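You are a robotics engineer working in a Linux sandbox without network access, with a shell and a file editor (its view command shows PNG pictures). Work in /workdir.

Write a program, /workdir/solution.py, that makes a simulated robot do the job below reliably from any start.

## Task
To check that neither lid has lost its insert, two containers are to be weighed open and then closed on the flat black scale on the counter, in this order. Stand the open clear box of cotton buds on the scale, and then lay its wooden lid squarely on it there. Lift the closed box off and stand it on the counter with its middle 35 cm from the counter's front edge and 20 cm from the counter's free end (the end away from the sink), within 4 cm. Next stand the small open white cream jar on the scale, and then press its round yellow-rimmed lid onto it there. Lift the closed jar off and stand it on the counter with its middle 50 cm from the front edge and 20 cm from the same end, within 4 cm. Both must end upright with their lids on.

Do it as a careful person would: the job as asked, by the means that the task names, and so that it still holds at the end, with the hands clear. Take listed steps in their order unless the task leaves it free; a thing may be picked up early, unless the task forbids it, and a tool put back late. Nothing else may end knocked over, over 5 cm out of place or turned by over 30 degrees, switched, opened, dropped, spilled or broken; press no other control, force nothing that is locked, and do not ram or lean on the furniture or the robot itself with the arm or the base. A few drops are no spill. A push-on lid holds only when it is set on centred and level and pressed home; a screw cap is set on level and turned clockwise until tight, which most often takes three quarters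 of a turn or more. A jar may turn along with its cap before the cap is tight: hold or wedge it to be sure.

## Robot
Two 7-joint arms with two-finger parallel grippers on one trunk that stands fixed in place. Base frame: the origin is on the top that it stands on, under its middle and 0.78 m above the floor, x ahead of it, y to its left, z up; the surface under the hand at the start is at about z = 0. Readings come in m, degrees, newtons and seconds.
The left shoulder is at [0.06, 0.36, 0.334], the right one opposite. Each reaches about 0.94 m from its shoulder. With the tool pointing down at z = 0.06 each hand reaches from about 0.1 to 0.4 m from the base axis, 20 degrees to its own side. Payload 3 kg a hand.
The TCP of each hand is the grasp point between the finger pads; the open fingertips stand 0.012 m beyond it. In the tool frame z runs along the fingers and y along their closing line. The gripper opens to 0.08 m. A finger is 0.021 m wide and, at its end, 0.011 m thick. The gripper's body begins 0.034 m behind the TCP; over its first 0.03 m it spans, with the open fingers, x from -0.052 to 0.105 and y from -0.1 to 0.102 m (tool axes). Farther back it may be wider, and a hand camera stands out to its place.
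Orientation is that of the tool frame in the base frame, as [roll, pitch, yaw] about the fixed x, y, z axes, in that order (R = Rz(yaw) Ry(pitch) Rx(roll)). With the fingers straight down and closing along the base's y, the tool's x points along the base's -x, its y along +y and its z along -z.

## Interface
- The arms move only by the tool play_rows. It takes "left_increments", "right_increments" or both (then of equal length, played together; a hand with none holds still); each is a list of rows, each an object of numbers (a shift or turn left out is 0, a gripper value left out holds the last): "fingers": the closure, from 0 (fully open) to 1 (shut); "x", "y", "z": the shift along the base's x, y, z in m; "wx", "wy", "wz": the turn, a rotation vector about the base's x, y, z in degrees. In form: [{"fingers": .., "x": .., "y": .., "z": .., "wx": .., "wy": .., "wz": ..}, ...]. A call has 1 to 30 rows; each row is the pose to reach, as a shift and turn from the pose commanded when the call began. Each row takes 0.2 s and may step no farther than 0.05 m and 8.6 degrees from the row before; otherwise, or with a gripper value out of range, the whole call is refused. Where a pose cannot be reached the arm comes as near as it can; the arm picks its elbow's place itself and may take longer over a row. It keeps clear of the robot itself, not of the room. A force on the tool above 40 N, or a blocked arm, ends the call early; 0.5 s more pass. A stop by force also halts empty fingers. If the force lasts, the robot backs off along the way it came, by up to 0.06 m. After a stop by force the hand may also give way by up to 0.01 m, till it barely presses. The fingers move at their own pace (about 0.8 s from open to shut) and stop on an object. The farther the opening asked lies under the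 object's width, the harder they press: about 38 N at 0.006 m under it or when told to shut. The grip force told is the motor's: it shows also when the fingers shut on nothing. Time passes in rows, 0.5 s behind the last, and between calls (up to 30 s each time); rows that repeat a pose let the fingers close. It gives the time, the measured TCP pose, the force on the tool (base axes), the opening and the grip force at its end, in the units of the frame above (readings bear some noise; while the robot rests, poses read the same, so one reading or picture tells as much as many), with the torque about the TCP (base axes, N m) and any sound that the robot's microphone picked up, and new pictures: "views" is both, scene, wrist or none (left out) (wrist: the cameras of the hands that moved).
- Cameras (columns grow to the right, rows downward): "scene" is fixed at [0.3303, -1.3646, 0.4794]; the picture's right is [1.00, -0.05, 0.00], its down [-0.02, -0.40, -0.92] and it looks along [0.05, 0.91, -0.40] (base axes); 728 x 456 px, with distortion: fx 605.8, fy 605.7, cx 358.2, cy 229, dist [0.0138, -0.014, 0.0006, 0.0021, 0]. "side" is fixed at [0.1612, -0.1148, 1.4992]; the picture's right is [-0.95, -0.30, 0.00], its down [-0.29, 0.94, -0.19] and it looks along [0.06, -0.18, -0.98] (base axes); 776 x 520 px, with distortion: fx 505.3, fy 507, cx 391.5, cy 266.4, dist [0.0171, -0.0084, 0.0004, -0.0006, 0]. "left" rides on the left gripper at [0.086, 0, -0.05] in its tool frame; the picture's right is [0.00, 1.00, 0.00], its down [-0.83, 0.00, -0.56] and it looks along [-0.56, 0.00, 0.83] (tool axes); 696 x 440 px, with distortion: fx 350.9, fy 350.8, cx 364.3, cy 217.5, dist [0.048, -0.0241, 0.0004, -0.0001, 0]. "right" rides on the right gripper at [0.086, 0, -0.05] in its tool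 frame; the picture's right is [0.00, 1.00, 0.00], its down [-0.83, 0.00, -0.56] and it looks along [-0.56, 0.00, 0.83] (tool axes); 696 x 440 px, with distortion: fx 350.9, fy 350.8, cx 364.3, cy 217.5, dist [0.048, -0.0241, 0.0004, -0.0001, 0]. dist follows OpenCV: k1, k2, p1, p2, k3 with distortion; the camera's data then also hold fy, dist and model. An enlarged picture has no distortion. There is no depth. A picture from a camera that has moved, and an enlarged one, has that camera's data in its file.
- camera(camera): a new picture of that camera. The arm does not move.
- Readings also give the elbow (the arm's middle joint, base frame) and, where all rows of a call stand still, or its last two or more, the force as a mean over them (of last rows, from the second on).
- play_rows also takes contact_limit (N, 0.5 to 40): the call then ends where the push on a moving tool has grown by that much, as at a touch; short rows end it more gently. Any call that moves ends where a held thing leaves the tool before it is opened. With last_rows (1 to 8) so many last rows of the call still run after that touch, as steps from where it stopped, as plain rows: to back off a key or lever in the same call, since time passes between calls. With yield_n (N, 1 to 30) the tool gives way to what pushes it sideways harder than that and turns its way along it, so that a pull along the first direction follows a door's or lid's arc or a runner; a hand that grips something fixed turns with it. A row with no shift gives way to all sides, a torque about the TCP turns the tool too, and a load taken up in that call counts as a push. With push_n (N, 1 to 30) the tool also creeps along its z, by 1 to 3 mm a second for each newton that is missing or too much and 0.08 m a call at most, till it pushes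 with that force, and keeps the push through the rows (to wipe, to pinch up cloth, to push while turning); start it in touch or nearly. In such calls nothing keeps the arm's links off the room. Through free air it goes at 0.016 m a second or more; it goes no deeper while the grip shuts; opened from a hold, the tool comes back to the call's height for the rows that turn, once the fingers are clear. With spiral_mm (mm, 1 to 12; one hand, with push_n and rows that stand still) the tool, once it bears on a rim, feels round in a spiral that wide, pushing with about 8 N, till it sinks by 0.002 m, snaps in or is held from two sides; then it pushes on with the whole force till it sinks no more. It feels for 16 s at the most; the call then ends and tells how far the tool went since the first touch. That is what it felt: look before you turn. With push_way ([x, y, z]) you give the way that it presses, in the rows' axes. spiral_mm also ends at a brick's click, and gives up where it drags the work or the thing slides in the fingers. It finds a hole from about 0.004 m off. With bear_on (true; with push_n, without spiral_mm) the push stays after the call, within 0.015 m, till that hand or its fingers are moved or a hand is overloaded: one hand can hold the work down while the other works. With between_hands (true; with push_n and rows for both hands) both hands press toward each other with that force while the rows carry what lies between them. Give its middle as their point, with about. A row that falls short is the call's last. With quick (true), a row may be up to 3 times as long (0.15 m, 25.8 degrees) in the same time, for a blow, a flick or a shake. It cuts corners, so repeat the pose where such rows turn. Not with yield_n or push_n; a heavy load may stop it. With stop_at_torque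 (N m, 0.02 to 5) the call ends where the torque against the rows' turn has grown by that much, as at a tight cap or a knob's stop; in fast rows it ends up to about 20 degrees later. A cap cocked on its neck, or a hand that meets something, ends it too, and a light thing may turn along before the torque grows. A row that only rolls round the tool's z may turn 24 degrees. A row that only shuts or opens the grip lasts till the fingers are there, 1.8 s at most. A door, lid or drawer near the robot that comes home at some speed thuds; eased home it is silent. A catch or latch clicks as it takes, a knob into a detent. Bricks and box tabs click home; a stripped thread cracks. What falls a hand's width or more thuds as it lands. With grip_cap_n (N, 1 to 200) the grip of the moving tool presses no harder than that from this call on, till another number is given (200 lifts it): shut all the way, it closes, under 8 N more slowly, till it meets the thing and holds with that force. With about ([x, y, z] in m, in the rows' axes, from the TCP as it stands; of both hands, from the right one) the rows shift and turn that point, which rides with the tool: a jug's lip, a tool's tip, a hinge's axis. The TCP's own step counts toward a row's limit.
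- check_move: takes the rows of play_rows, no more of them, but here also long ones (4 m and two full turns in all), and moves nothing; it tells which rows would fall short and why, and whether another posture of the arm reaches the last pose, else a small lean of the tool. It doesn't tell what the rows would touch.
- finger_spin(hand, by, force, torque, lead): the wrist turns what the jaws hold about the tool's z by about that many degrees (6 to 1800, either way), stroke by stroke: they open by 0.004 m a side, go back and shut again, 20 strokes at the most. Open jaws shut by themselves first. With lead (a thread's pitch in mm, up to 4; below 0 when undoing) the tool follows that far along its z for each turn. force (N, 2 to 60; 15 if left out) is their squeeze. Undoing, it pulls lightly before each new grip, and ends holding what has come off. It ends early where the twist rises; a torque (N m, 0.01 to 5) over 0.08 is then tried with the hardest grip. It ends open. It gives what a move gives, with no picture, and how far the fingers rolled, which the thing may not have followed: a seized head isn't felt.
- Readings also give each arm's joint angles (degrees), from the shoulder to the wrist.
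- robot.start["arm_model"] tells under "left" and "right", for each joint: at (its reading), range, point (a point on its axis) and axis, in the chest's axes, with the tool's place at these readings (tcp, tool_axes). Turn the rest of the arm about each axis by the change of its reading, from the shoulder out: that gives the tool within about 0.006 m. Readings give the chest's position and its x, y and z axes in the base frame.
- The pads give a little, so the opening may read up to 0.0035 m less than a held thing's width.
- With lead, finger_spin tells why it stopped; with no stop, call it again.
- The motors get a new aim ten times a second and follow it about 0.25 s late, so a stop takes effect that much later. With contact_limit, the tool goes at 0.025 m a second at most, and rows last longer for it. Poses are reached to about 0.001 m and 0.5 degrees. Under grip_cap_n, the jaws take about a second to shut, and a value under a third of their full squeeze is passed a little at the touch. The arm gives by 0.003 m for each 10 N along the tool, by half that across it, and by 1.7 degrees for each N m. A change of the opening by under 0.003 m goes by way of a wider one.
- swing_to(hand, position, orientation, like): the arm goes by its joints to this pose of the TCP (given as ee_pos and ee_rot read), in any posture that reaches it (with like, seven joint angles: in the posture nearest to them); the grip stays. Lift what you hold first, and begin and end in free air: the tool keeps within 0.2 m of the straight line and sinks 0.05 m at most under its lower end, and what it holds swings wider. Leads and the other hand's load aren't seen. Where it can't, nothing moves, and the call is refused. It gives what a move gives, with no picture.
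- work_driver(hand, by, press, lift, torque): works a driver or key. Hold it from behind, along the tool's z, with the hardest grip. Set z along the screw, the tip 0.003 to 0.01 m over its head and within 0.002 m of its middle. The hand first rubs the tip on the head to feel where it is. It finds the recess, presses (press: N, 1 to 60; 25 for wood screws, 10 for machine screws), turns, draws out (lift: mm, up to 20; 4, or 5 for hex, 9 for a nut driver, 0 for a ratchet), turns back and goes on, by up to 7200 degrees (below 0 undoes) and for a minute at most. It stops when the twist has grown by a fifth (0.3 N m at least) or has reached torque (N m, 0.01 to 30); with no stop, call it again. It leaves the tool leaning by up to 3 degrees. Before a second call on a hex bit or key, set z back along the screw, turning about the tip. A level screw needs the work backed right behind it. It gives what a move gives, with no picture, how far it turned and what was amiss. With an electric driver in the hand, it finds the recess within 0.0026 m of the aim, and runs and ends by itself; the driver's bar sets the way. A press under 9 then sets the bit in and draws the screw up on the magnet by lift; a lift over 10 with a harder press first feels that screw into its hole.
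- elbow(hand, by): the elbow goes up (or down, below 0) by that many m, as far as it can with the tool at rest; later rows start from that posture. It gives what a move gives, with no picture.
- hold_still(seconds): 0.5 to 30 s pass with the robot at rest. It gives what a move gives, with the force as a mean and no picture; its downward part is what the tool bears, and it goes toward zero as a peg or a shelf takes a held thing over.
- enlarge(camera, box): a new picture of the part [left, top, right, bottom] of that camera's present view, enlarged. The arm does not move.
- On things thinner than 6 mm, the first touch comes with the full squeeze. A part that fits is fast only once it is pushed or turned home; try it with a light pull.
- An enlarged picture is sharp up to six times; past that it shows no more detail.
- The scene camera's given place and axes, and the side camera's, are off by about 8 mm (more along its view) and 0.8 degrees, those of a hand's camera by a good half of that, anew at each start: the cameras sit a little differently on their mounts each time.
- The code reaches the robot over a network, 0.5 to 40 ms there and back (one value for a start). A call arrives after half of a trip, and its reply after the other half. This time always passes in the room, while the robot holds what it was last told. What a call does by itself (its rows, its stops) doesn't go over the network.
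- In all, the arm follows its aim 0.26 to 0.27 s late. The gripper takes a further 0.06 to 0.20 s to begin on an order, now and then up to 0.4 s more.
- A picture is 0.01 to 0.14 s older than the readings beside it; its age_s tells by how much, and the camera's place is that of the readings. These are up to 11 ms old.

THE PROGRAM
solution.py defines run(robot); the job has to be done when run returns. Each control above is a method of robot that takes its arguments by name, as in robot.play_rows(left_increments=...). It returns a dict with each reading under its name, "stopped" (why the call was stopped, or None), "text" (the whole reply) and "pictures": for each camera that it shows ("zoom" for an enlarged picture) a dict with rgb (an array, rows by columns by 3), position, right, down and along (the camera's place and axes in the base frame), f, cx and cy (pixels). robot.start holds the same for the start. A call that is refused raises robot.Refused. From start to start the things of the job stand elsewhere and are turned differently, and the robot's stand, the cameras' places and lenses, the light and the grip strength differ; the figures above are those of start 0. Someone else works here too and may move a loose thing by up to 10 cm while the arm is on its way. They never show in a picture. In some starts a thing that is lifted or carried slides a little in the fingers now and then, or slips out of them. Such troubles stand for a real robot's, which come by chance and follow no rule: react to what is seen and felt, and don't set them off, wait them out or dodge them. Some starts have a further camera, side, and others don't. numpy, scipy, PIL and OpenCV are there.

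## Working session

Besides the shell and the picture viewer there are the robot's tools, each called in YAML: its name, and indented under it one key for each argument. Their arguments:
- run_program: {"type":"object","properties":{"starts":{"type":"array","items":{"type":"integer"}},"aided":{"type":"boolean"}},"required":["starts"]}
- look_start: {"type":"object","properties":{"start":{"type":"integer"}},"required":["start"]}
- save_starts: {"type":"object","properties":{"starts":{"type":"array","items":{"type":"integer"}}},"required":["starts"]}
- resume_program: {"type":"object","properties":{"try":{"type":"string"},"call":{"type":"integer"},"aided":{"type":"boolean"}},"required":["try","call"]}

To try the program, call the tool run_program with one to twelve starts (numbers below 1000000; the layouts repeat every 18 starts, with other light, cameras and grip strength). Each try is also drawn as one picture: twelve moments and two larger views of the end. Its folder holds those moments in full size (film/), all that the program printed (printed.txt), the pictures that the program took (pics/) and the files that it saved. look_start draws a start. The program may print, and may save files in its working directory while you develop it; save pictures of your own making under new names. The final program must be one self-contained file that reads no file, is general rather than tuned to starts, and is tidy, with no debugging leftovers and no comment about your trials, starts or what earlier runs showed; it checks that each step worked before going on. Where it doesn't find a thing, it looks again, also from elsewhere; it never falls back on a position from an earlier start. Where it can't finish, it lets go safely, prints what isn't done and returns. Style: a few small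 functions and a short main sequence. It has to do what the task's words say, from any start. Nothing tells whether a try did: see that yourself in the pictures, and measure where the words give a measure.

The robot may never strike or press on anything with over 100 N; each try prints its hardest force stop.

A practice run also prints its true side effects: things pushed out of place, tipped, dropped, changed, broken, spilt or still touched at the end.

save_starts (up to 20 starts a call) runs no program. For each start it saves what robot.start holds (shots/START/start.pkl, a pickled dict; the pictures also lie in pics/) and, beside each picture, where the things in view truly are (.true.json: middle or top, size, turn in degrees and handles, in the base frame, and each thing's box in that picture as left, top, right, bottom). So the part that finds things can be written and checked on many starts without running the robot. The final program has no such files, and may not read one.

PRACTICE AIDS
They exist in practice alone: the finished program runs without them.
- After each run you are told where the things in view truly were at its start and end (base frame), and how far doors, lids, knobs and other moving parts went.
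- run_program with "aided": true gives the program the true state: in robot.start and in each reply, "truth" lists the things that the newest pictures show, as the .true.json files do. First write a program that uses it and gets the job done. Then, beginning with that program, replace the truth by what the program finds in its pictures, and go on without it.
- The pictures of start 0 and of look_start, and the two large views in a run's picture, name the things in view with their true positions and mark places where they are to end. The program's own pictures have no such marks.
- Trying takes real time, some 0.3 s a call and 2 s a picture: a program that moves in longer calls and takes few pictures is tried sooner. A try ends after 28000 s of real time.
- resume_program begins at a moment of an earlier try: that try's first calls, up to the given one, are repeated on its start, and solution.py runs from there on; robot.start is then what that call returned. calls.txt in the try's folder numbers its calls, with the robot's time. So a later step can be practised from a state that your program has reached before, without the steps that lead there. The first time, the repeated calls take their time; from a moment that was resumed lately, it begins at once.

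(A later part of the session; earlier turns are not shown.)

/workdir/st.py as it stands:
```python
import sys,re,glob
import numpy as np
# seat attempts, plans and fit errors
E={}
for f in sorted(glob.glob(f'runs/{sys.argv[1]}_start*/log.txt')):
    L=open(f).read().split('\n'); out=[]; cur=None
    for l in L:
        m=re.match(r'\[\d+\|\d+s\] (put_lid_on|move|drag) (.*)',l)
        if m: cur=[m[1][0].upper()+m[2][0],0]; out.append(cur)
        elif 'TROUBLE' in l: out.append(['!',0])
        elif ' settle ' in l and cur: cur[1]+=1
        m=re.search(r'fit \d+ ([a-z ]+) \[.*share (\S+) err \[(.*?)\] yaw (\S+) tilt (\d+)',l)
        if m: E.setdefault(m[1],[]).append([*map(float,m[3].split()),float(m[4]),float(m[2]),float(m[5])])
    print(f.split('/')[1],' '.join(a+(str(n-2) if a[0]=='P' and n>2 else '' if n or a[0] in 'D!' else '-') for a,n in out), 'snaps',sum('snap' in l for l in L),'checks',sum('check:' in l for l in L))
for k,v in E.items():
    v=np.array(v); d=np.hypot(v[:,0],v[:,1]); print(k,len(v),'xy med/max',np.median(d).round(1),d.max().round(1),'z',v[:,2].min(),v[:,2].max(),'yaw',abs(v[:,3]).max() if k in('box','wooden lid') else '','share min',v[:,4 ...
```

```bash
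cd /workdir; python st.py 014
```

```text
014_start38 Mb Pb- Dw ! Pb- Dw ! Pb- Dw ! Pb- Dw ! snaps 0 checks 0
014_start40 Mb Pb ! Pb1 Mw- Mw Mj Pj1 My- My ! Pj ! My ! snaps 0 checks 0
014_start49 Mb Pb1 Mw Mj Pj1 My snaps 1 checks 113
014_start54 Mb Pb- Dw Pb1 Mw Mj Pj- ! Pj1 My snaps 1 checks 0
box 12 xy med/max 1.0 2.6 z 0.0 0.0 yaw 1.3 share min 0.46 tilt 0.0
wooden lid 37 xy med/max 1.4 2.7 z -1.0 3.6 yaw 0.9 share min 0.54 tilt 3.0
cream 3 xy med/max 1.2 1.3 z 0.0 0.0 yaw  share min 0.89 tilt 0.0
jar 8 xy med/max 1.3 3.9 z 0.0 0.0 yaw  share min 0.19 tilt 0.0
yellow lid 34 xy med/max 1.1 3.5 z -1.0 15.0 yaw  share min 0.26 tilt 11.0
```

```bash
cd /workdir; ls; wc -l main.py; sed -n 1,420p main.py
```

```text
data.py
geo.py
lay.py
lib0.py
main.py
main_v1.py
main_v2.py
mont.py
per.py
pics
runs
shim.py
shots
sl.sh
solution.py
st.py
start0
summ.py
sv.py
t1.py
t10.py
t11.py
t12.py
t2.py
t3.py
t4.py
t5.py
t6.py
t7.py
t8.py
t9.py
v
variant.py
vf.py
856 main.py
"""Weigh a box of cotton buds and a cream jar, open and closed, and stand them at their places.

A hand's pose is [x, y, z, heading, lean]: its camera looks along the heading, and a positive lean
points the fingers that way. A thing's place is [x, y, height of its underside, yaw].
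Lengths are in m and angles in degrees.
"""
import warnings
from collections import namedtuple
from contextlib import suppress
from itertools import product

import cv2
import numpy as np
from scipy import ndimage, spatial
from scipy.spatial.transform import Rotation

# A level outline: half length, half width (None for a circle) and height above the underside.
Ring = namedtuple("Ring", "a b z")
# body: the thing's size; mark: the patch that it is known by; least: the match that counts as found.
Kind = namedtuple("Kind", "body mark least")
KINDS = {
    "scale": Kind(Ring(0.15, 0.15, 0.024), Ring(0.15, 0.15, 0.024), 0.55),
    "box": Kind(Ring(0.045, 0.035, 0.04), Ring(0.036, 0.03, 0.006), 0.55),
    "wooden lid": Kind(Ring(0.046, 0.036, 0.011), Ring(0.046, 0.036, 0.011), 0.38),
    "jar": Kind(Ring(0.032, None, 0.049), Ring(0.031, None, 0.047), 0.35),
    "yellow lid": Kind(Ring(0.036, None, 0.01), Ring(0.036, None, 0.01), 0.33),
}
OUTLINES = {
    "box": [Ring(0.0443, 0.0344, 0.002), Ring(0.0443, 0.0344, 0.04)],
    "wooden lid": [Ring(0.0453, 0.0353, 0.0043), Ring(0.0453, 0.0353, 0.011)],
    "cream": [Ring(0.031, None, 0.049)],
    "jar": [Ring(0.032, None, 0.004), Ring(0.032, None, 0.049)],
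    "yellow lid": [Ring(0.0346, None, 0.001), Ring(0.0346, None, 0.0087), Ring(0.0331, None, 0.01)],
}
# The TCP lies z above the underside and off the middle by ahead (see ahead()); gap is the width that
# is held, and turn the heading's angle to the thing's length. A thing's first grip is its best.
Grip = namedtuple("Grip", "z ahead leans gap turn", defaults=[0])
GRIPS = {
    "box": [Grip(0.022, 0, (0, 15, -15), 0.0695),
            *(Grip(0.03, wall, (0, 15, -15), 0.001, turn)
              for wall, turn in ((0.044j, 90), (-0.044j, 90), (0.034j, 0), (-0.034j, 0)))],
    "wooden lid": [Grip(0.016, 0, (0,), 0.071)],
    "jar": [Grip(0.036, 0, (0, 15, -15, -25, -35, -45), 0.063),
            Grip(0.043, 0, (0, 10, -10, 20, -20, 30, -30, 40, -40, -50, -60), 0.063)],
    "yellow lid": [Grip(0.0145, 0, (0,), 0.071)],
}
PRESSES = [Grip(0.024, 0, (0, 15), 0), Grip(0.024, -0.022, (15, 30, 45), 0)]
# seat: the shut lid's underside above the container's; press: the force that sets it home;
# grip: on the closed container; goal: distances from the counter's front edge and free end.
Pair = namedtuple("Pair", "container lid seat press grip goal")
PAIRS = (
    # The loose wooden lid overhangs, so the closed box is taken by its end, from under the lid.
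    Pair("box", "wooden lid", 0.0357, 4, Grip(0.0185, 0.0405, (-50,), 0.0695), (0.35, 0.20)),
    Pair("jar", "yellow lid", 0.043, 12, Grip(0.046, 0, (0, 15, -15), 0.071), (0.50, 0.20)),
)
Plan = namedtuple("Plan", "arm grip way grasp carry")
SCALE_TOP = KINDS["scale"].body.z
CRUISE = 0.30
CELL = 0.005
UP = np.array([0, 0, 1.0, 0, 0])
ROW, COLUMN = np.mgrid[:440, :696]
FINGERS = (ROW > 290) & (abs(COLUMN - 364) > 90) & (abs(COLUMN - 364) < 1.3 * ROW - 160)


class Trouble(Exception):
    """A step did not go as planned."""


# ---------------------------------------------------------------- seeing

def grid(x0, x1, y0, y1, step, z):
    return np.stack(np.meshgrid(np.arange(x0, x1, step), np.arange(y0, y1, step), [z],
                                indexing="ij"), -1)[:, :, 0]


def ramp(value, zero, one):
    return np.clip((value - zero) / (one - zero), 0, 1)


def blur(image, sigma):
    return cv2.GaussianBlur(np.ascontiguousarray(image), (0, 0), sigma)


def depth_in(ring, x, y, yaw):
    """How far points, given from the ring's middle, lie inside it."""
    if ring.b is None:
        return ring.a - np.hypot(x, y)
    turned = (x + 1j * y) * np.exp(-1j * np.radians(yaw))
    return np.minimum(ring.a - abs(turned.real), ring.b - abs(turned.imag))


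def around(place, reach):
    return place[0] - reach, place[0] + reach, place[1] - reach, place[1] + reach


class Picture:
    """A hand camera's picture, with the counter's colour scaled to 1."""

    def __init__(self, data, white, shift):
        self.rgb = data["rgb"].astype(np.float32) / white
        self.axes = np.array([data["right"], data["down"], data["along"]])
        self.place = data["position"] + shift @ self.axes
        self.f, self.centre, self.dist = data["f"], np.array([data["cx"], data["cy"]]), data["dist"]

    def project(self, points):
        seen = (points - self.place) @ self.axes.T
        xy = seen[..., :2] / np.maximum(seen[..., 2:], 1e-3)
        r2 = np.minimum((xy ** 2).sum(-1, keepdims=True), 2.5)
        return xy * (1 + self.dist[0] * r2 + self.dist[1] * r2 ** 2) * self.f + self.centre

    def sample(self, pixels, hide=FINGERS):
        rgb = np.where(hide[..., None], np.float32("nan"), self.rgb)
        return cv2.remap(rgb, pixels.astype(np.float32), None, cv2.INTER_LINEAR, borderValue=(np.nan,) * 3)

    def plan_view(self, points):
        return self.sample(self.project(points))


def counter_colour(shots):
    pixels = np.concatenate([shot["rgb"][:280:4, ::4].reshape(-1, 3) for shot in shots])
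    grey = pixels.mean(1)
    return np.median(pixels[grey >= np.median(grey)], 0).astype(np.float32)


def mount_shift(shots):
    """How far the camera sits from its given place, from where it sees the open, dark fingertips."""
    light = np.max([blur(shot["rgb"].max(2), 0.8) for shot in shots], 0)
    dark = FINGERS & (light < np.percentile(light[300:, 100:600], [4, 50]) @ [0.45, 0.55])
    labels, count = ndimage.label(ndimage.binary_opening(dark, iterations=2))
    if count < 2:
        raise Trouble("the fingertips are not seen")
    boxes = ndimage.find_objects(labels)
    left, right = sorted((boxes[i] for i in np.argsort(np.bincount(labels.ravel())[1:])[-2:]),
                         key=lambda box: box[1].start)
    corners = np.array([[left[1].stop, left[0].start], [right[1].start, right[0].start]]) - 0.5
    xy = (corners - [shots[0]["cx"], shots[0]["cy"]]) / shots[0]["f"]
    xy /= 1 + shots[0]["dist"][0] * (xy ** 2).sum(1, keepdims=True)
    return np.array([0, 0.034, 0.103]) - np.append(xy.mean(0), 1) * 0.08 / (xy[1, 0] - xy[0, 0])


def likeness(name, view):
    """How much each pixel of a plan view looks like the named thing, from 0 to about 1.

    The box is known by the stripes of its buds; there the number is complex, at twice their yaw.
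    """
    if name == "box":
        grey = view.mean(-1)
        slope = np.dot(np.stack(np.gradient(blur(grey, 0.5) - blur(grey, 1.3)), -1), [1, 1j])
        stripes = (slope / (abs(slope) + 0.006)) ** 2
        return -stripes / 0.6
    r, g, b = np.moveaxis(blur(view, 0.6), -1, 0) + 0.02
    warm, red = (r - b) / r, (r - g) / r
    hue = red / np.maximum(warm, 0.1)
    return {"scale": ramp(g, 0.55, 0.35),
            "wooden lid": ramp(warm, 0.2, 0.45) * ramp(hue, 0.24, 0.32),
            "yellow lid": ramp(warm, 0.25, 0.6) * ramp(hue, 0.4, 0.32),
            "jar": ramp(warm - 3 * abs(red - warm / 3), 0.01, 0.08) * ramp(warm, 0.4, 0.3) * ramp(g, 0.3, 0.5)}[name]


def match(name, pictures, area, z):
    """Score and place of the best match for a thing whose underside is at z."""
    mark, step, band = KINDS[name].mark, {"scale": 0.004, "box": 0.0015}.get(name, 0.002), 0.012
    points = grid(*area, step, z + mark.z)
    cue = np.nanmean([likeness(name, picture.plan_view(points)) for picture in pictures], 0)
    reach = int((np.hypot(mark.a, mark.b or 0) + 2 * band) / step)
    x, y = np.mgrid[-reach:reach + 1, -reach:reach + 1] * step
    found = []
    for yaw in range(-90, 90, 6) if mark.b and mark.b != mark.a else [0]:
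        depth = depth_in(mark, x, y, yaw)
        inside = (depth > 0) & (depth < (0.011 if name == "yellow lid" else 1))
        border = (depth > -band) & ~inside
        turned = cue * np.exp(-2j * np.radians(yaw) * (name == "box"))
        kernel = inside / inside.sum() - border / border.sum()
        score = cv2.filter2D(np.nan_to_num(turned.real).astype(np.float32), -1, kernel)
        found.append((score.max(), np.array([*points.reshape(-1, 3)[score.argmax(), :2], z, yaw])))
    return max(found, key=lambda item: item[0])


def detect(name, pictures, area, heights):
    score, place = max((match(name, pictures, area, z) for z in heights), key=lambda item: item[0])
    return place if score > KINDS[name].least else None


def outline_points(rings):
    circle = np.exp(2j * np.pi * np.arange(48) / 48)
    return np.array([(p.real, p.imag, ring.z) for ring in rings for p in (
        ring.a * circle if ring.b is None else np.array([1, 1, -1, -1]) * ring.a + np.array([1j, -1j, 1j, -1j]) * ring.b)])


def contrast(outline, rgb, on_scale):
    """A measure of colour that is higher inside the named outline than around it."""
    r, g, b = np.moveaxis(rgb, -1, 0)
    if outline == "box":
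        return np.minimum(g, 0.4) if on_scale else 6 * (g - r) - g
    return g if outline == "jar" else r - b


def fit(picture, outline, place, free_z=False):
    """Refine a place so that the thing's outline lies on the picture's edges; also the share that does."""
    rings = OUTLINES[outline]
    points = outline_points(rings)
    slack = np.array([0.001, 0.001, 0.001 * free_z, 1.0 * bool(rings[0].b)])
    offsets = np.arange(-30, 30.1, 0.25)

    def hull(change):
        x, y, z, yaw = place + change * slack
        return spatial.ConvexHull(picture.project(Rotation.from_euler("z", yaw, True).apply(points) + [x, y, z]))

    def outside(change, pixels):
        sides = hull(change).equations
        return pixels @ sides[:, :2].T + sides[:, 2]

    for span in (7, 2, 1, 0.5):
        shape = hull(np.zeros(4))
        corners = shape.points[np.append(shape.vertices, shape.vertices[0])]
        along = np.append(0, np.cumsum(np.linalg.norm(np.diff(corners, axis=0), axis=1)))
        spots = np.stack([np.interp(np.linspace(0, along[-1], 160), along, c) for c in corners.T], -1)
        outward = shape.equations[outside(np.zeros(4), spots).argmax(1), :2]
        rgb = picture.sample(spots[:, None] + offsets[:, None] * outward[:, None], hide=ROW < 0)
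        profiles = contrast(outline, rgb, place[2] > SCALE_TOP / 2)
        drop = np.nan_to_num(-ndimage.gaussian_filter(profiles, (1, 5), order=(0, 1), mode="nearest"))
        edge = np.sqrt(drop.clip(0))
        motion = np.array([-outside(change, spots).max(1) for change in np.eye(4)])
        changes = np.array(list(product(*(np.linspace(-span, span, 11) if s else [0] for s in slack))))
        index = np.round((changes @ motion - offsets[0]) * 4).astype(int).clip(0, len(offsets) - 1)
        best = edge[np.arange(len(spots)), index].sum(1).argmax()
        place = place + changes[best] * slack
    close = drop[:, abs(offsets) < 5]
    return place, np.mean((abs(close.argmax(1) - close.shape[1] // 2) < 7) & (close.max(1) > 0))


def held_place(picture, name, gripped):
    """The place of a lid in the fingers; its height is the one it was gripped at, unless it has slid."""
    slid = fit(picture, name, gripped, free_z=True)[0]
    return slid if abs(slid[2] - gripped[2]) > 0.002 else fit(picture, name, gripped)[0]


def counter_corner(pictures, scale):
    """x of the counter's front edge and y of its free end: the long lines that all views agree on."""
    points = grid(scale[0] - 0.6, scale[0] + 0.35, scale[1] - 0.8, scale[1] + 0.8, 0.003, 0)
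    slopes = np.abs([np.gradient(blur(picture.plan_view(points).mean(-1), 1.5)) for picture in pictures])
    across, along = np.nan_to_num(np.nanmean(slopes, 0))
    x, y = points[:, 0, 0], points[0, :, 1]
    fronts = np.median(across[:, abs(y - scale[1]) < 0.45], 1) * (x < scale[0] - 0.17)
    front = x[fronts.argmax()]
    ends = np.percentile(along[x > front], 35, 0) * (abs(y - scale[1]) > 0.17)
    if min(fronts.max(), ends.max()) < 0.004:
        raise Trouble("the counter's edges are not seen")
    return front, y[ends.argmax()]


def stereo_points(one, other, points):
    """Points above the counter, from two pictures that were taken side by side."""
    one, other = sorted((one, other), key=lambda picture: picture.place[1])
    a, b = (picture.plan_view(points).mean(-1) * 160 for picture in (one, other))
    matcher = cv2.StereoSGBM_create(-4, 64, 5, 200, 1600, 1, 31, 12, 60, 2)
    shift = matcher.compute(*(np.nan_to_num(view).clip(0, 255).astype(np.uint8) for view in (a, b))) / 16
    row, column = np.nonzero((shift > 3) & (abs(cv2.Sobel(blur(a, 1), -1, 1, 0)) > 16))
    shift = shift[row, column]
    alike = abs(a[row, column] - blur(b, 0.8)[row, np.round(column - shift).astype(int)]) < 25
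    shift = shift * (points[0, 1, 1] - points[0, 0, 1])
    rise = shift / (shift + other.place[1] - one.place[1])
    return (points[row, column] + (one.place - points[row, column]) * rise[:, None])[alike]


def without_specks(mask, least):
    labels, count = ndimage.label(ndimage.binary_dilation(mask))
    return mask & (np.bincount(labels[mask], minlength=count + 1)[labels] >= least)


def height_map(strips, cells):
    """How high things stand on each cell, where two pairs of pictures agree; the back wall is filled in."""
    x, y = cells[:, 0, 0], cells[0, :, 1]
    points = grid(x[0], x[-1] + 0.3, y[0] - 0.3, y[-1] + 0.3, 0.0022, 0)
    clouds = [stereo_points(*pair, points) for strip in strips for pair in zip(strip, strip[1:])]
    # Close to the trunk, what stands high is the moving arm itself.
    clouds = [cloud[(cloud[:, 0] > 0.2) | (cloud[:, 2] < 0.12)] for cloud in clouds]
    bins = [np.append(x, x[-1] + CELL) - CELL / 2, np.append(y, y[-1] + CELL) - CELL / 2, np.arange(0, 0.25, 0.01)]
    hits = [np.histogramdd(cloud, bins)[0] > 0 for cloud in clouds]
    solid = np.any(hits, 0) & (sum(ndimage.maximum_filter(hit, 3).astype(int) for hit in hits) >= 2)
    heights = (without_specks(solid, 12) * (bins[2][1:] * 1.1 + 0.005)).max(2)
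    votes = sum(hit[:, :, 2:].sum((1, 2)) for hit in hits)
    farthest = np.nonzero(votes > 0.3 * votes.max())[0][-1]
    heights[np.argmax(votes * (x > x[farthest] - 0.03)):] = 1
    return heights


# ---------------------------------------------------------------- moving

def rotation(poses):
    poses = np.asarray(poses, float)
    return Rotation.from_euler("yz", np.stack([180 - poses[..., 4], poses[..., 3]], -1), True)


def dense(path, step=0.04):
    """The poses along a path after its first, in steps that one row may take."""
    legs = []
    for a, b in zip(path, path[1:]):
        count = max(np.linalg.norm((b - a)[:3]) / step, np.linalg.norm((b - a)[3:]) / 7, 1)
        legs.append(np.linspace(a, b, int(np.ceil(count)) + 1)[1:])
    return np.concatenate(legs)


def at_height(pose, z):
    return pose + (z - pose[2]) * UP


def ahead(pose, distance):
    """The pose shifted along its heading; the imaginary part of the distance goes to its left."""
    shift = distance * np.exp(1j * np.radians(pose[3]))
    return pose + [shift.real, shift.imag, 0, 0, 0]


def seen_from(pose, place):
    """Where a place lies from a pose, as the distance that ahead() takes, and how far it is turned."""
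    distance = complex(*(place[:2] - pose[:2])) / np.exp(1j * np.radians(pose[3]))
    return distance, (place[3] - pose[3] + 90) % 180 - 90


def squared(place, pose):
    """Fingers centre and square an oblong thing, so the pose that held it corrects a place near it."""
    distance, turn = seen_from(pose, place)
    if abs(distance.imag) > 0.003 or abs(turn) > 3:
        return place
    return np.array([*ahead(pose, distance.real)[:2], place[2], place[3] - turn])


def hover(pose):
    """The pose from which the hand looks at, enters and leaves a grasp."""
    return pose + 0.025 * UP - 0.05 * np.append(rotation(pose).apply([0, 0, 1]), [0, 0])


def block(*spans):
    return np.array(list(product(*(np.linspace(a, b, int((b - a) / 0.025) + 2) for a, b in spans))))


HAND = np.concatenate([
    block((-0.011, 0.011), (0.04, 0.052), (-0.034, 0.012)),
    block((-0.011, 0.011), (-0.052, -0.04), (-0.034, 0.012)),
    block((-0.032, 0.032), (-0.102, 0.102), (-0.1, -0.034)),
    block((-0.052, 0.105), (-0.04, 0.04), (-0.09, -0.034)),
    block((-0.048, 0.048), (-0.048, 0.048), (-0.25, -0.11)),
])


class Arm:
    def __init__(self, robot, name):
        self.robot, self.name, self.side = robot, name, 1 if name == "left" else -1
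        self.shoulder = np.add(robot.start["chest position"], robot.start["arm_model"][name]["point"][0])
        self.home = np.array([0.33, 0.38 * self.side, 0.48, 0, -34])
        self.white = self.shift = self.posture = self.trail = None
        self.snapped = False
        self.note(robot.start, 0)

    def note(self, reply, heading):
        """Take over the readings, with the heading counted in the turn nearest to the given one."""
        self.reply, self.gap = reply, reply[self.name + "_finger_gap"]
        self.snapped |= "heard: snap" in reply["text"]
        self.turn = Rotation.from_euler("xyz", reply[self.name + "_ee_rot"], True)
        x, y, z = self.turn.as_matrix().T
        heading += (np.degrees(np.arctan2(-y[0], y[1])) - heading + 180) % 360 - 180
        self.pose = np.array([*reply[self.name + "_ee_pos"], heading, np.degrees(np.arctan2(-x[2], -z[2]))])

    def rows(self, poses):
        rows, last = [], np.zeros(3)
        for pose in poses:
            turn = (rotation(pose) * self.turn.inv()).as_rotvec(degrees=True)
            last = min(turn, turn * (1 - 360 / max(np.linalg.norm(turn), 1)), key=lambda t: np.linalg.norm(t - last))
            rows.append(dict(zip(("x", "y", "z", "wx", "wy", "wz"), map(float, (*(pose - self.pose)[:3], *last)))))
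        return {self.name + "_increments": rows}

    def reaches(self, path):
        return "short" not in self.robot.check_move(**self.rows(path))["text"]

    def play(self, poses, **options):
        self.note(self.robot.play_rows(**self.rows(poses), **options), self.pose[3] / 2 + poses[-1][3] / 2)
        if "left the tool" in (self.reply["stopped"] or ""):
            self.trail = None
            raise Trouble(f"the {self.name} hand lost what it held")
        return self.reply["stopped"]

    def go(self, *path, step=0.04, **options):
        poses = dense([self.pose, *path, path[-1], path[-1]], step)
        parts = np.array_split(poses, -(-len(poses) // 30))
        for part in parts:
            stopped = self.play(part, **(options if part is parts[-1] else {}))
            if stopped or np.linalg.norm((self.pose - part[-1])[:3]) > 0.02:
                raise Trouble(f"the {self.name} hand did not arrive: {stopped or 'out of reach'}")

    def settle(self, pose):
        """Correct the small error that a longer move leaves."""
        for _ in range(4):
            if np.linalg.norm((self.pose - pose)[:3]) > 0.0005:
                self.play([pose])

    def touch(self, pose, force=4):
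        """Go slowly toward a pose; tells whether something stopped the hand, twice at the same place."""
        for _ in range(4):
            start, poses = self.pose, dense([self.pose, pose], 0.002)
            if not self.play([*poses[:-20:10], *poses[-20:]], contact_limit=force):
                return False
            if np.linalg.norm((self.pose - start)[:3]) < 0.001:
                break
        return True

    def grip(self, closure):
        self.trail = None
        self.note(self.robot.play_rows(**{self.name + "_increments": [{"fingers": closure}] * 2}), self.pose[3])

    def put_back(self):
        """Take the held thing back the way it came and set it down."""
        poses = dense(self.trail)
        self.go(*poses[np.linalg.norm((poses - self.pose)[:, :3], axis=1).argmin()::-1])
        self.touch(self.trail[0] - 0.003 * UP)
        self.grip(0)

    def shoot(self, *path, step=0.04):
        self.go(*path, step=step, views="wrist")
        return self.reply["pictures"][self.name]
```

```bash
cd /workdir; sed -n 420,900p main.py
```

```text
    def picture(self, *path, step=0.04):
        return Picture(self.shoot(*path, step=step), self.white, self.shift)

    def azimuth(self, points):
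        return np.degrees(np.arctan2(points[..., 1] - self.shoulder[1], points[..., 0] - self.shoulder[0]))

    def arc(self, a, b):
        """Poses after a, up to b, that keep their distance from the shoulder rather than cut past it."""
        poses = np.linspace(a, b, 5)
        radius = np.linspace(*(np.linalg.norm(p[:2] - self.shoulder[:2]) for p in (a, b)), 5)
        angle = np.radians(np.linspace(self.azimuth(a), self.azimuth(b), 5))
        poses[:, :2] = self.shoulder[:2] + radius[:, None] * np.stack([np.cos(angle), np.sin(angle)], -1)
        return list(poses[1:])

    def over(self, pose):
        """The way from here to above a pose, at a height that clears everything on the counter."""
        start = at_height(self.pose, max(self.pose[2], CRUISE))
        return [start, *self.arc(start, at_height(pose, max(pose[2], CRUISE)))]

    def strain(self, room, path, load=None):
        """How near a path comes to things and to the arm's limits; infinite if it is not fit to try."""
        poses = dense([path[0], *path], 0.025)
        axes = rotation(poses).as_matrix()
        along = axes[:, :, 2]
        flange = poses[:, :3] - 0.207 * along
        out = np.cross(along, np.cross(flange - self.shoulder, along))
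        wrist = flange - 0.088 * out / np.linalg.norm(out, axis=1, keepdims=True)
        span = np.linalg.norm(wrist - self.shoulder, axis=1)
        twist = abs(self.side * (poses[:, 3] - self.azimuth(flange)) + 45).max()
        if span.min() < 0.215 or span.max() > 0.695 or twist > 150:
            return np.inf
        body = HAND if load is None else np.concatenate([HAND, load])
        clear = min(room(poses[:, None, :3] + body @ axes.transpose(0, 2, 1)).min(),
                    room(wrist - [0, 0, 0.04]).min() - 0.05)
        if clear < 0.009:
            return np.inf
        return 0.03 / min(clear, 0.05) + (abs(span - 0.45).max() / 0.25) ** 4 + (twist / 150) ** 4


def cheapest(options, cost, count=None):
    """The options of finite cost, the cheapest first."""
    rated = sorted(((cost(option), option) for option in options), key=lambda item: item[0])
    return [option for price, option in rated if price < np.inf][:count]


def grasps(arm, body, grip, place):
    """All poses of a hand that hold a thing at this place; one of free yaw (NaN) may lie any way."""
    free = body.b is None or np.isnan(place[3])
    headings = np.arange(-270, 270, 15) if free else (place[3] + grip.turn) % 180 + np.arange(-360, 360, 180)
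    return [ahead(np.array([*place[:2], place[2] + grip.z, heading, lean]), grip.ahead)
            for heading in headings for lean in grip.leans]


def load_points(body, grip, lean):
    """The held thing's corners in the tool's axes, with some room under it."""
    points = outline_points([body._replace(z=-0.008), body])[::1 if body.b else 4]
    pose = ahead(np.array([0, 0, grip.z, grip.turn, lean]), grip.ahead)
    return rotation(pose).inv().apply(points - pose[:3])


def vias(pose):
    """The pose itself, and poses that lead out sideways from a tight spot beside the trunk."""
    return [pose + [dx, dy, 0, 0, 0] for dx, dy in ((0, 0), (0.1, 0), (0.2, 0), (0.15, 0.06), (0.15, -0.06))]


def approaches(arm, room, pose):
    """Paths from the hand's home to a pose, the easiest first."""
    paths = [[arm.home, *arm.arc(arm.home, at_height(via, CRUISE)), via, pose] for via in vias(pose)]
    return cheapest(paths, lambda path: arm.strain(room, path) + 2 * np.linalg.norm(path[-1] - path[-2]), 3)


def carries(arm, room, grasp, ends, load, underside):
    """Paths that lift a thing and bring it over one of the end poses, as low and as direct as can be."""
    def path(end, via, lift):
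        top = at_height(grasp, grasp[2] + lift)
        via = at_height(via, top[2])
        return [top, via, *arm.arc(via, at_height(end, max(top[2], end[2] + 0.015))), end]

    lifts = [max(height - underside, 0.02) for height in (0.042, 0.06, 0.09, 0.13)]
    paths = [path(*choice) for choice in product(ends, vias(grasp), lifts)]
    return cheapest(paths, lambda p: arm.strain(room, p[:-1], load) + 12 * (p[0][2] - grasp[2])
                    + 3 * np.linalg.norm(p[1] - p[0]) + abs(p[-1][3] - grasp[3]) / 180, 4)


# ---------------------------------------------------------------- the job

class Job:
    def __init__(self, robot):
        self.robot = robot
        self.arms = [Arm(robot, "left"), Arm(robot, "right")]
        self.places, self.let_go, self.weighed = {}, {}, set()
        self.corner = self.cells = self.heights = None

    def seeing(self):
        """The arms whose cameras have been measured in."""
        return [arm for arm in self.arms if arm.shift is not None]

    def support(self, place):
        return SCALE_TOP * (abs(place - self.places["scale"])[:2].max() < KINDS["scale"].body.a)

    def on_pan(self, place):
        return abs(place - self.places["scale"])[:2].max() < 0.06

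    def pan(self, yaw=np.nan):
        return np.array([*self.places["scale"][:2], SCALE_TOP, yaw])

    def goal(self, pair):
        front, end = self.corner
        return np.array([front + pair.goal[0], end + pair.goal[1] * np.sign(self.places["scale"][1] - end), 0, np.nan])

    def lid_height(self, pair):
        """How far the lid lies above the height at which it shuts its container."""
        lid = self.places.get(pair.lid)
        return -np.inf if lid is None else lid[2] - self.support(lid) - pair.seat

    def done(self, pair):
        return (pair in self.weighed and abs(self.lid_height(pair)) < 0.001
                and np.linalg.norm((self.places[pair.lid] - self.goal(pair))[:2]) < 0.02)

    # Looking over the counter.

    def find_scale(self):
        pictures = []
        for inward in (0, 0.24):
            for arm in self.arms:
                shot = arm.shoot(arm.home - [0, inward * arm.side, 0, 0, 0])
                pictures.append(Picture(shot, counter_colour([shot]), np.zeros(3)))
                arm.go(arm.home)
            place = detect("scale", pictures, (-0.1, 0.8, -1.1, 1.1), [0])
            if place is not None:
                return place
        raise Trouble("the scale is not found")

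    def sweep(self, arm, middle):
        """Two strips of pictures over the arm's share of the counter around this y."""
        stops = [y for y in middle + np.arange(-0.36, 0.49, 0.12) if -0.1 < y * arm.side < 0.86]
        if len(stops) < 3:
            return []
        strips = [[arm.shoot(np.array([x, y, 0.46, 0, lean])) for y in order]
                  for x, lean, order in ((0.36, -45, stops), (0.46, -10, stops[::-1]))]
        arm.go(arm.home)
        if arm.shift is None:
            arm.white, arm.shift = counter_colour(sum(strips, [])), mount_shift(sum(strips, []))
        return [[Picture(shot, arm.white, arm.shift) for shot in strip] for strip in strips]

    def survey(self, offset):
        """Find the scale, the counter's edges, what stands in the way and the things of the job."""
        scale = self.places["scale"] if self.places else self.find_scale()
        self.read_survey([strip for arm in self.arms for strip in self.sweep(arm, scale[1] + offset)], scale)

    def read_survey(self, strips, scale):
        pictures = sum(strips, [])
        self.corner = counter_corner(pictures, scale)
        self.cells = grid(-0.2, 0.85, scale[1] - 0.7, scale[1] + 0.9, CELL, 0)
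        self.heights = height_map(strips, self.cells)
        wall = self.cells[(self.heights == 1).all(1).argmax(), 0, 0]
        area = (self.corner[0], wall, scale[1] - 0.5, scale[1] + 0.7)
        self.places = {"scale": match("scale", pictures, area, 0)[1]}
        for pair in PAIRS:
            self.locate(pair.lid, pictures, area, [0, pair.seat])
            if self.lid_height(pair) < -0.01:
                self.locate(pair.container, pictures, area, [0])
        for name, place in self.places.items():
            body = KINDS[name].body
            self.heights[self.covers(body, place, 0.02) & (self.heights < place[2] + body.z + 0.04)] = 0
            self.heights[self.covers(body, place, 0.008) & (self.heights < 1)] = 0
        self.heights *= without_specks(self.heights > 0, 8)

    def locate(self, name, pictures, area, seats):
        """Note the place of a thing that lies at one of these heights above the counter or the scale."""
        place = detect(name, pictures, area, [seat + SCALE_TOP / 2 for seat in seats])
        if place is not None:
            self.places[name] = max((match(name, pictures, around(place, 0.09), seat + self.support(place))
                                     for seat in seats), key=lambda item: item[0])[1]

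    def spot(self, picture, name, guess):
        """Find a thing close up, near where it is expected, and note its place."""
        place = detect(name, [picture], around(guess, 0.15), [guess[2]])
        if place is None:
            raise Trouble(f"the {name} is not where it was expected")
        outline = "cream" if name == "jar" and not self.support(place) else name
        place, share = fit(picture, outline, place, free_z="lid" in name)
        if share < 0.3:
            raise Trouble(f"the {name} is not seen clearly")
        for level in [self.support(place) + seat for pair in PAIRS if pair.lid == name for seat in (0, pair.seat)]:
            if -0.006 < place[2] - level < 0.003:
                place = fit(picture, outline, np.array([*place[:2], level, place[3]]))[0]
        self.places[name] = place
        return place

    # Finding a free way.

    def covers(self, body, place, margin=0):
        return depth_in(body, self.cells[..., 0] - place[0], self.cells[..., 1] - place[1], place[3]) > -margin

    def room(self, *skip):
        """A function that gives the level distance from points to whatever stands higher than they."""
        heights = self.heights.copy()
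        standing = [(KINDS[name].body, place) for name, place in self.places.items() if name not in skip]
        standing += [(Ring(0.065, None, 0.4), np.append(arm.shoulder[:2], [0, 0])) for arm in self.arms]
        for body, place in standing:
            heights = np.maximum(heights, self.covers(body, place) * (place[2] + body.z))
        layers = np.array([cv2.distanceTransform(np.uint8(heights <= z + 0.001), cv2.DIST_L2, 5)
                           for z in np.arange(0, 0.42, CELL)]).transpose(1, 2, 0) * CELL

        def distance(points):
            index = ((points - self.cells[0, 0]) / CELL + [0.5, 0.5, 0.2]).astype(int)
            return layers[tuple(np.moveaxis(index.clip(0, np.subtract(layers.shape, 1)), -1, 0))]
        return distance

    def options(self, room, body, grip, source, target):
        """Cost, arm, grasp and end poses of the ways to move a thing, the most promising first."""
        found = []
        for arm in self.seeing():
            ends = [(arm.strain(room, [hover(end), end]), end) for end in grasps(arm, body, grip, target)]
            for grasp in grasps(arm, body, grip, source):
                price = arm.strain(room, [hover(grasp), grasp]) + abs(grasp[4]) / 30
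                fitting = sorted(((cost + abs(end[3] - grasp[3]) / 180, end) for cost, end in ends
                                  if end[4] == grasp[4] and cost + price < np.inf), key=lambda item: item[0])
                if fitting:
                    found.append((price + fitting[0][0], arm, grasp, [end for _, end in fitting[:5:2]]))
        return sorted(found, key=lambda item: item[0])

    def plan(self, room, body, grips, source, target):
        """An arm, its way to the grasp and its way on with the thing, all within its reach; or None."""
        for grip in grips:
            for _, arm, grasp, ends in self.options(room, body, grip, source, target)[:60]:
                ways = approaches(arm, room, hover(grasp))
                way = next((way for way in ways if arm.reaches([*way[1:], grasp])), None)
                load = load_points(body, grip, grasp[4])
                for carry in carries(arm, room, grasp, ends, load, source[2]) if way else []:
                    if arm.reaches([*way[1:], grasp, *carry]):
                        return Plan(arm, grip, way[1:], grasp, carry)
        return None

    # Handling.

    def pick(self, plan, name, body, below=0):
        """Look at a thing from close by and take it; False if it lies otherwise than was planned for."""
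        arm, grip, way, grasp, carry = plan
        place = self.spot(arm.picture(*way), name, self.places[name])
        fresh = min(grasps(arm, body, grip._replace(leans=[grasp[4]]), place - [0, 0, below, 0]),
                    key=lambda pose: abs(pose[3] - grasp[3]))
        if np.any(abs(fresh - grasp)[:4] > [0.015, 0.015, 0.0025, 12]):
            return False
        arm.go(hover(fresh), (hover(fresh) + fresh) / 2 + 0.01 * UP)
        arm.settle((hover(fresh) + fresh) / 2 + 0.01 * UP)
        if arm.touch(fresh):
            raise Trouble(f"a finger met something beside the {name}")
        arm.settle(fresh)
        arm.grip(1)
        if abs(arm.gap - grip.gap) > 0.004:
            arm.grip(0)
            raise Trouble(f"the {name} is not in the fingers")
        arm.trail = [arm.pose, *carry[:-1]]
        return True

    def move(self, name, body, grips, target, below=0):
        """Carry a thing to a place; a closed container goes by its lid's name and reaches so far below it."""
        plan = self.plan(self.room(name), body, grips, self.places[name] - [0, 0, below, 0], target)
        if plan is None:
            raise Trouble(f"no hand has a free way to move the {name}")
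        if self.pick(plan, name, body, below):
            arm = plan.arm
            arm.go(*plan.carry[:-1], step=0.03)
            if not arm.touch(plan.carry[-1] - 0.008 * UP):
                raise Trouble(f"the {name} did not meet its stand")
            arm.grip(0)
            self.let_go[name] = arm.pose
            self.spot(arm.picture(hover(arm.pose)), name, target + [0, 0, below, 0])

    def slides(self, name, room):
        """Shifts that would take a flat thing to where a hand has room to grip it, the easiest first."""
        place, body = self.places[name], KINDS[name].body
        rim = outline_points([body._replace(z=0.003)])
        rim = Rotation.from_euler("z", place[3], True).apply(np.concatenate([rim, (rim + np.roll(rim, 1, 0)) / 2]))

        def cost(shift):
            clear = min(room(rim + (place + shift * part)[:3]).min() for part in (0.4, 0.7, 1))
            if clear < 0.006 or self.support(place + 1.3 * shift) < self.support(place):
                return np.inf
            return 10 * np.linalg.norm(shift) + min(
                arm.strain(room, [hover(grasp), grasp])
                for arm in self.seeing() for grasp in grasps(arm, body, GRIPS[name][0], place + shift))

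        return cheapest([length * np.array([np.cos(angle), np.sin(angle), 0, 0]) for length in np.arange(0.04, 0.15, 0.02)
                         for angle in np.radians(range(0, 360, 20))], cost, 6)

    def drag(self, name):
        """Slide a lid out of a tight spot, under the shut fingertips."""
        room, disc = self.room(name), KINDS[name].body._replace(b=None)
        for shift, grip in product(self.slides(name, room), PRESSES):
            slide = np.append(shift, 0)
            presses = [(arm, pose + 0.006 * slide / np.linalg.norm(slide))
                       for arm in self.seeing() for pose in grasps(arm, disc, grip, self.places[name])]
            for arm, press in cheapest(presses, lambda c: c[0].strain(room, [hover(c[1]), c[1], c[1] + slide]), 10):
                for way in approaches(arm, room, hover(press)):
                    if arm.reaches([*way[1:], press, press + slide]):
                        return self.slide(name, arm, way[1:], press, slide)
        raise Trouble(f"no hand can take the {name}")

    def slide(self, name, arm, way, press, slide):
        before = self.places[name]
        moved = self.spot(arm.picture(*way), name, before) - before
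        if np.linalg.norm(moved[:3]) > 0.02:
            return
        press[:3] += moved[:3]
        arm.grip(1)
        arm.go(press + 0.012 * UP)
        if not arm.touch(press - 0.006 * UP):
            raise Trouble(f"the {name} was not under the fingers")
        arm.play(dense([arm.pose, arm.pose + slide], 0.006), push_n=4, push_way=[0, 0, -1])
        arm.go(hover(press + slide))
        arm.grip(0)
        self.spot(arm.picture(arm.pose), name, before + slide[:4])

    def seat(self, arm, pair, seated):
        """Press the held lid on, shifting it a little until it sinks to its seat."""
        arm.snapped = False
        for shift, twist in ((0, 0), (0.002, 0), (-0.002, 0), (0.0015j, 0), (-0.0015j, 0),
                             (0, 1.5), (0, -1.5), (0.004, 0), (-0.004, 0)):
            above = ahead(seated, shift) + [0, 0, 0.009, twist, 0]
            arm.go(at_height(arm.pose, max(above[2], arm.pose[2] - 0.01)), above)
            arm.settle(above)
            met = arm.touch(above - 0.016 * UP, pair.press)
            if arm.snapped or (met and abs(arm.pose[2] - seated[2]) < 0.002):
                return
        raise Trouble(f"the {pair.lid} does not go on")

    # The steps.

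    def stand_on_scale(self, pair):
        name, body, room = pair.container, KINDS[pair.container].body, self.room(pair.container)

        def later(yaw):
            """How hard it will be to take the closed container off again."""
            ways = self.options(room, body, pair.grip, self.pan(yaw), self.goal(pair))
            return ways[0][0] if ways else np.inf

        self.move(name, body, GRIPS[name], self.pan(min(range(-90, 90, 15), key=later) if body.b else 0))

    def put_lid_on(self, pair):
        body, lid, before = KINDS[pair.lid].body, self.places[pair.lid], self.places[pair.container]
        plan = self.plan(self.room(pair.lid), body, GRIPS[pair.lid], lid, before + [0, 0, pair.seat + 0.01, 0])
        if plan is None:
            return self.drag(pair.lid)
        arm, way, carry = plan.arm, plan.way, plan.carry
        # The container is measured with the camera and heading that will bring the lid, so that errors cancel.
        look = at_height(carry[-1], before[2] + 0.1)
        container = self.spot(arm.picture(*arm.over(look), look), pair.container, before)
        if np.linalg.norm((container - before)[:2]) > 0.02:
            return
        if not self.pick(plan._replace(way=[*arm.over(way[-2]), *way[-2:]]), pair.lid, body):
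            return
        hang = arm.pose[2] - self.places[pair.lid][2]
        held = held_place(arm.picture(*carry[:-1], step=0.03), pair.lid, arm.pose[:4] - [0, 0, hang, 0])
        heading = arm.pose[3]
        if body.b:
            held = squared(held, arm.pose)
            container = squared(container, self.let_go[pair.container]) if pair.container in self.let_go else container
            heading += seen_from(arm.pose, container)[1] - seen_from(arm.pose, held)[1]
        seated = np.array([*container[:2], container[2] + pair.seat + arm.pose[2] - held[2], heading, 0])
        self.seat(arm, pair, ahead(seated, -seen_from(arm.pose, held)[0]))
        arm.grip(0)
        self.spot(arm.picture(hover(arm.pose)), pair.lid, container + [0, 0, pair.seat, 0])
        del self.places[pair.container]

    def next_step(self, pair):
        height, lid = self.lid_height(pair), KINDS[pair.lid].body
        if height < -0.01:
            if pair.lid not in self.places or pair.container not in self.places:
                raise Trouble(f"the {pair.container} or its lid is not found")
            return self.put_lid_on(pair) if self.on_pan(self.places[pair.container]) else self.stand_on_scale(pair)
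        on_pan = self.on_pan(self.places[pair.lid])
        if abs(height) > 0.001:
            # The lid sits askew: it is laid aside, to be put on anew.
            return self.move(pair.lid, lid, GRIPS[pair.lid], self.goal(pair) if on_pan else self.pan())
        if on_pan:
            self.weighed.add(pair)
        target = self.goal(pair) if pair in self.weighed else self.pan()
        return self.move(pair.lid, lid._replace(z=pair.seat + lid.z), [pair.grip], target, pair.seat)

    def park(self, arm):
        """Take an empty hand home by a free way, and give its arm the posture that it began with."""
        ways = [way[-2::-1] for way in approaches(arm, self.room(*KINDS), arm.pose)]
        arm.go(*next((way for way in ways if arm.reaches(way)), arm.over(arm.home)))
        turn = rotation(arm.home).as_euler("xyz", True)
        arm.note(self.robot.swing_to(hand=arm.name, position=arm.home[:3].tolist(), orientation=turn.tolist(),
                                     like=arm.posture), 0)

    def clear_hands(self):
        """Put back whatever is still held, and take the hands home."""
        for arm in self.arms:
            if arm.posture is None and arm.pose[2] < 0.4:
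                arm.go(arm.pose + [-0.04, 0, 0.42 - arm.pose[2], 0, 0])
        for arm in sorted(self.arms, key=lambda arm: -arm.side * arm.pose[1]):
            if arm.trail:
                arm.put_back()
            if arm.pose[2] < 0.07 or arm.gap < 0.078:
                arm.go(hover(arm.pose))
            if arm.gap < 0.078:
                arm.grip(0)
            if arm.posture is None or self.heights is None:
                arm.go(arm.home)
                arm.posture = list(arm.reply[arm.name + "_joint angles"])
            elif np.linalg.norm((arm.pose - arm.home)[:3]) > 0.02:
                self.park(arm)

    def work(self, offset):
        """Look over the counter and do what is left to do; True if nothing was."""
        self.clear_hands()
        self.survey(offset)
        todo = [pair for pair in PAIRS if not self.done(pair)]
        for pair in todo:
            for _ in range(10):
                if not self.done(pair):
                    self.next_step(pair)
                    self.clear_hands()
            if not self.done(pair):
                raise Trouble(f"the {pair.container} does not stay as it is put")
        return not todo


def run(robot):
    warnings.simplefilter("ignore")
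    job = Job(robot)
    for offset in (0, 0.06, -0.04) * 3:
        try:
            if job.work(offset):
                print("Both containers were weighed open and closed, and stand shut at their places.")
                return
        except (Trouble, robot.Refused) as trouble:
            print(f"Looking again: {trouble}.")
    with suppress(Trouble, robot.Refused):
        job.clear_hands()
    print("Not done:", ", ".join(pair.container for pair in PAIRS if not job.done(pair)) or "the last check")
```

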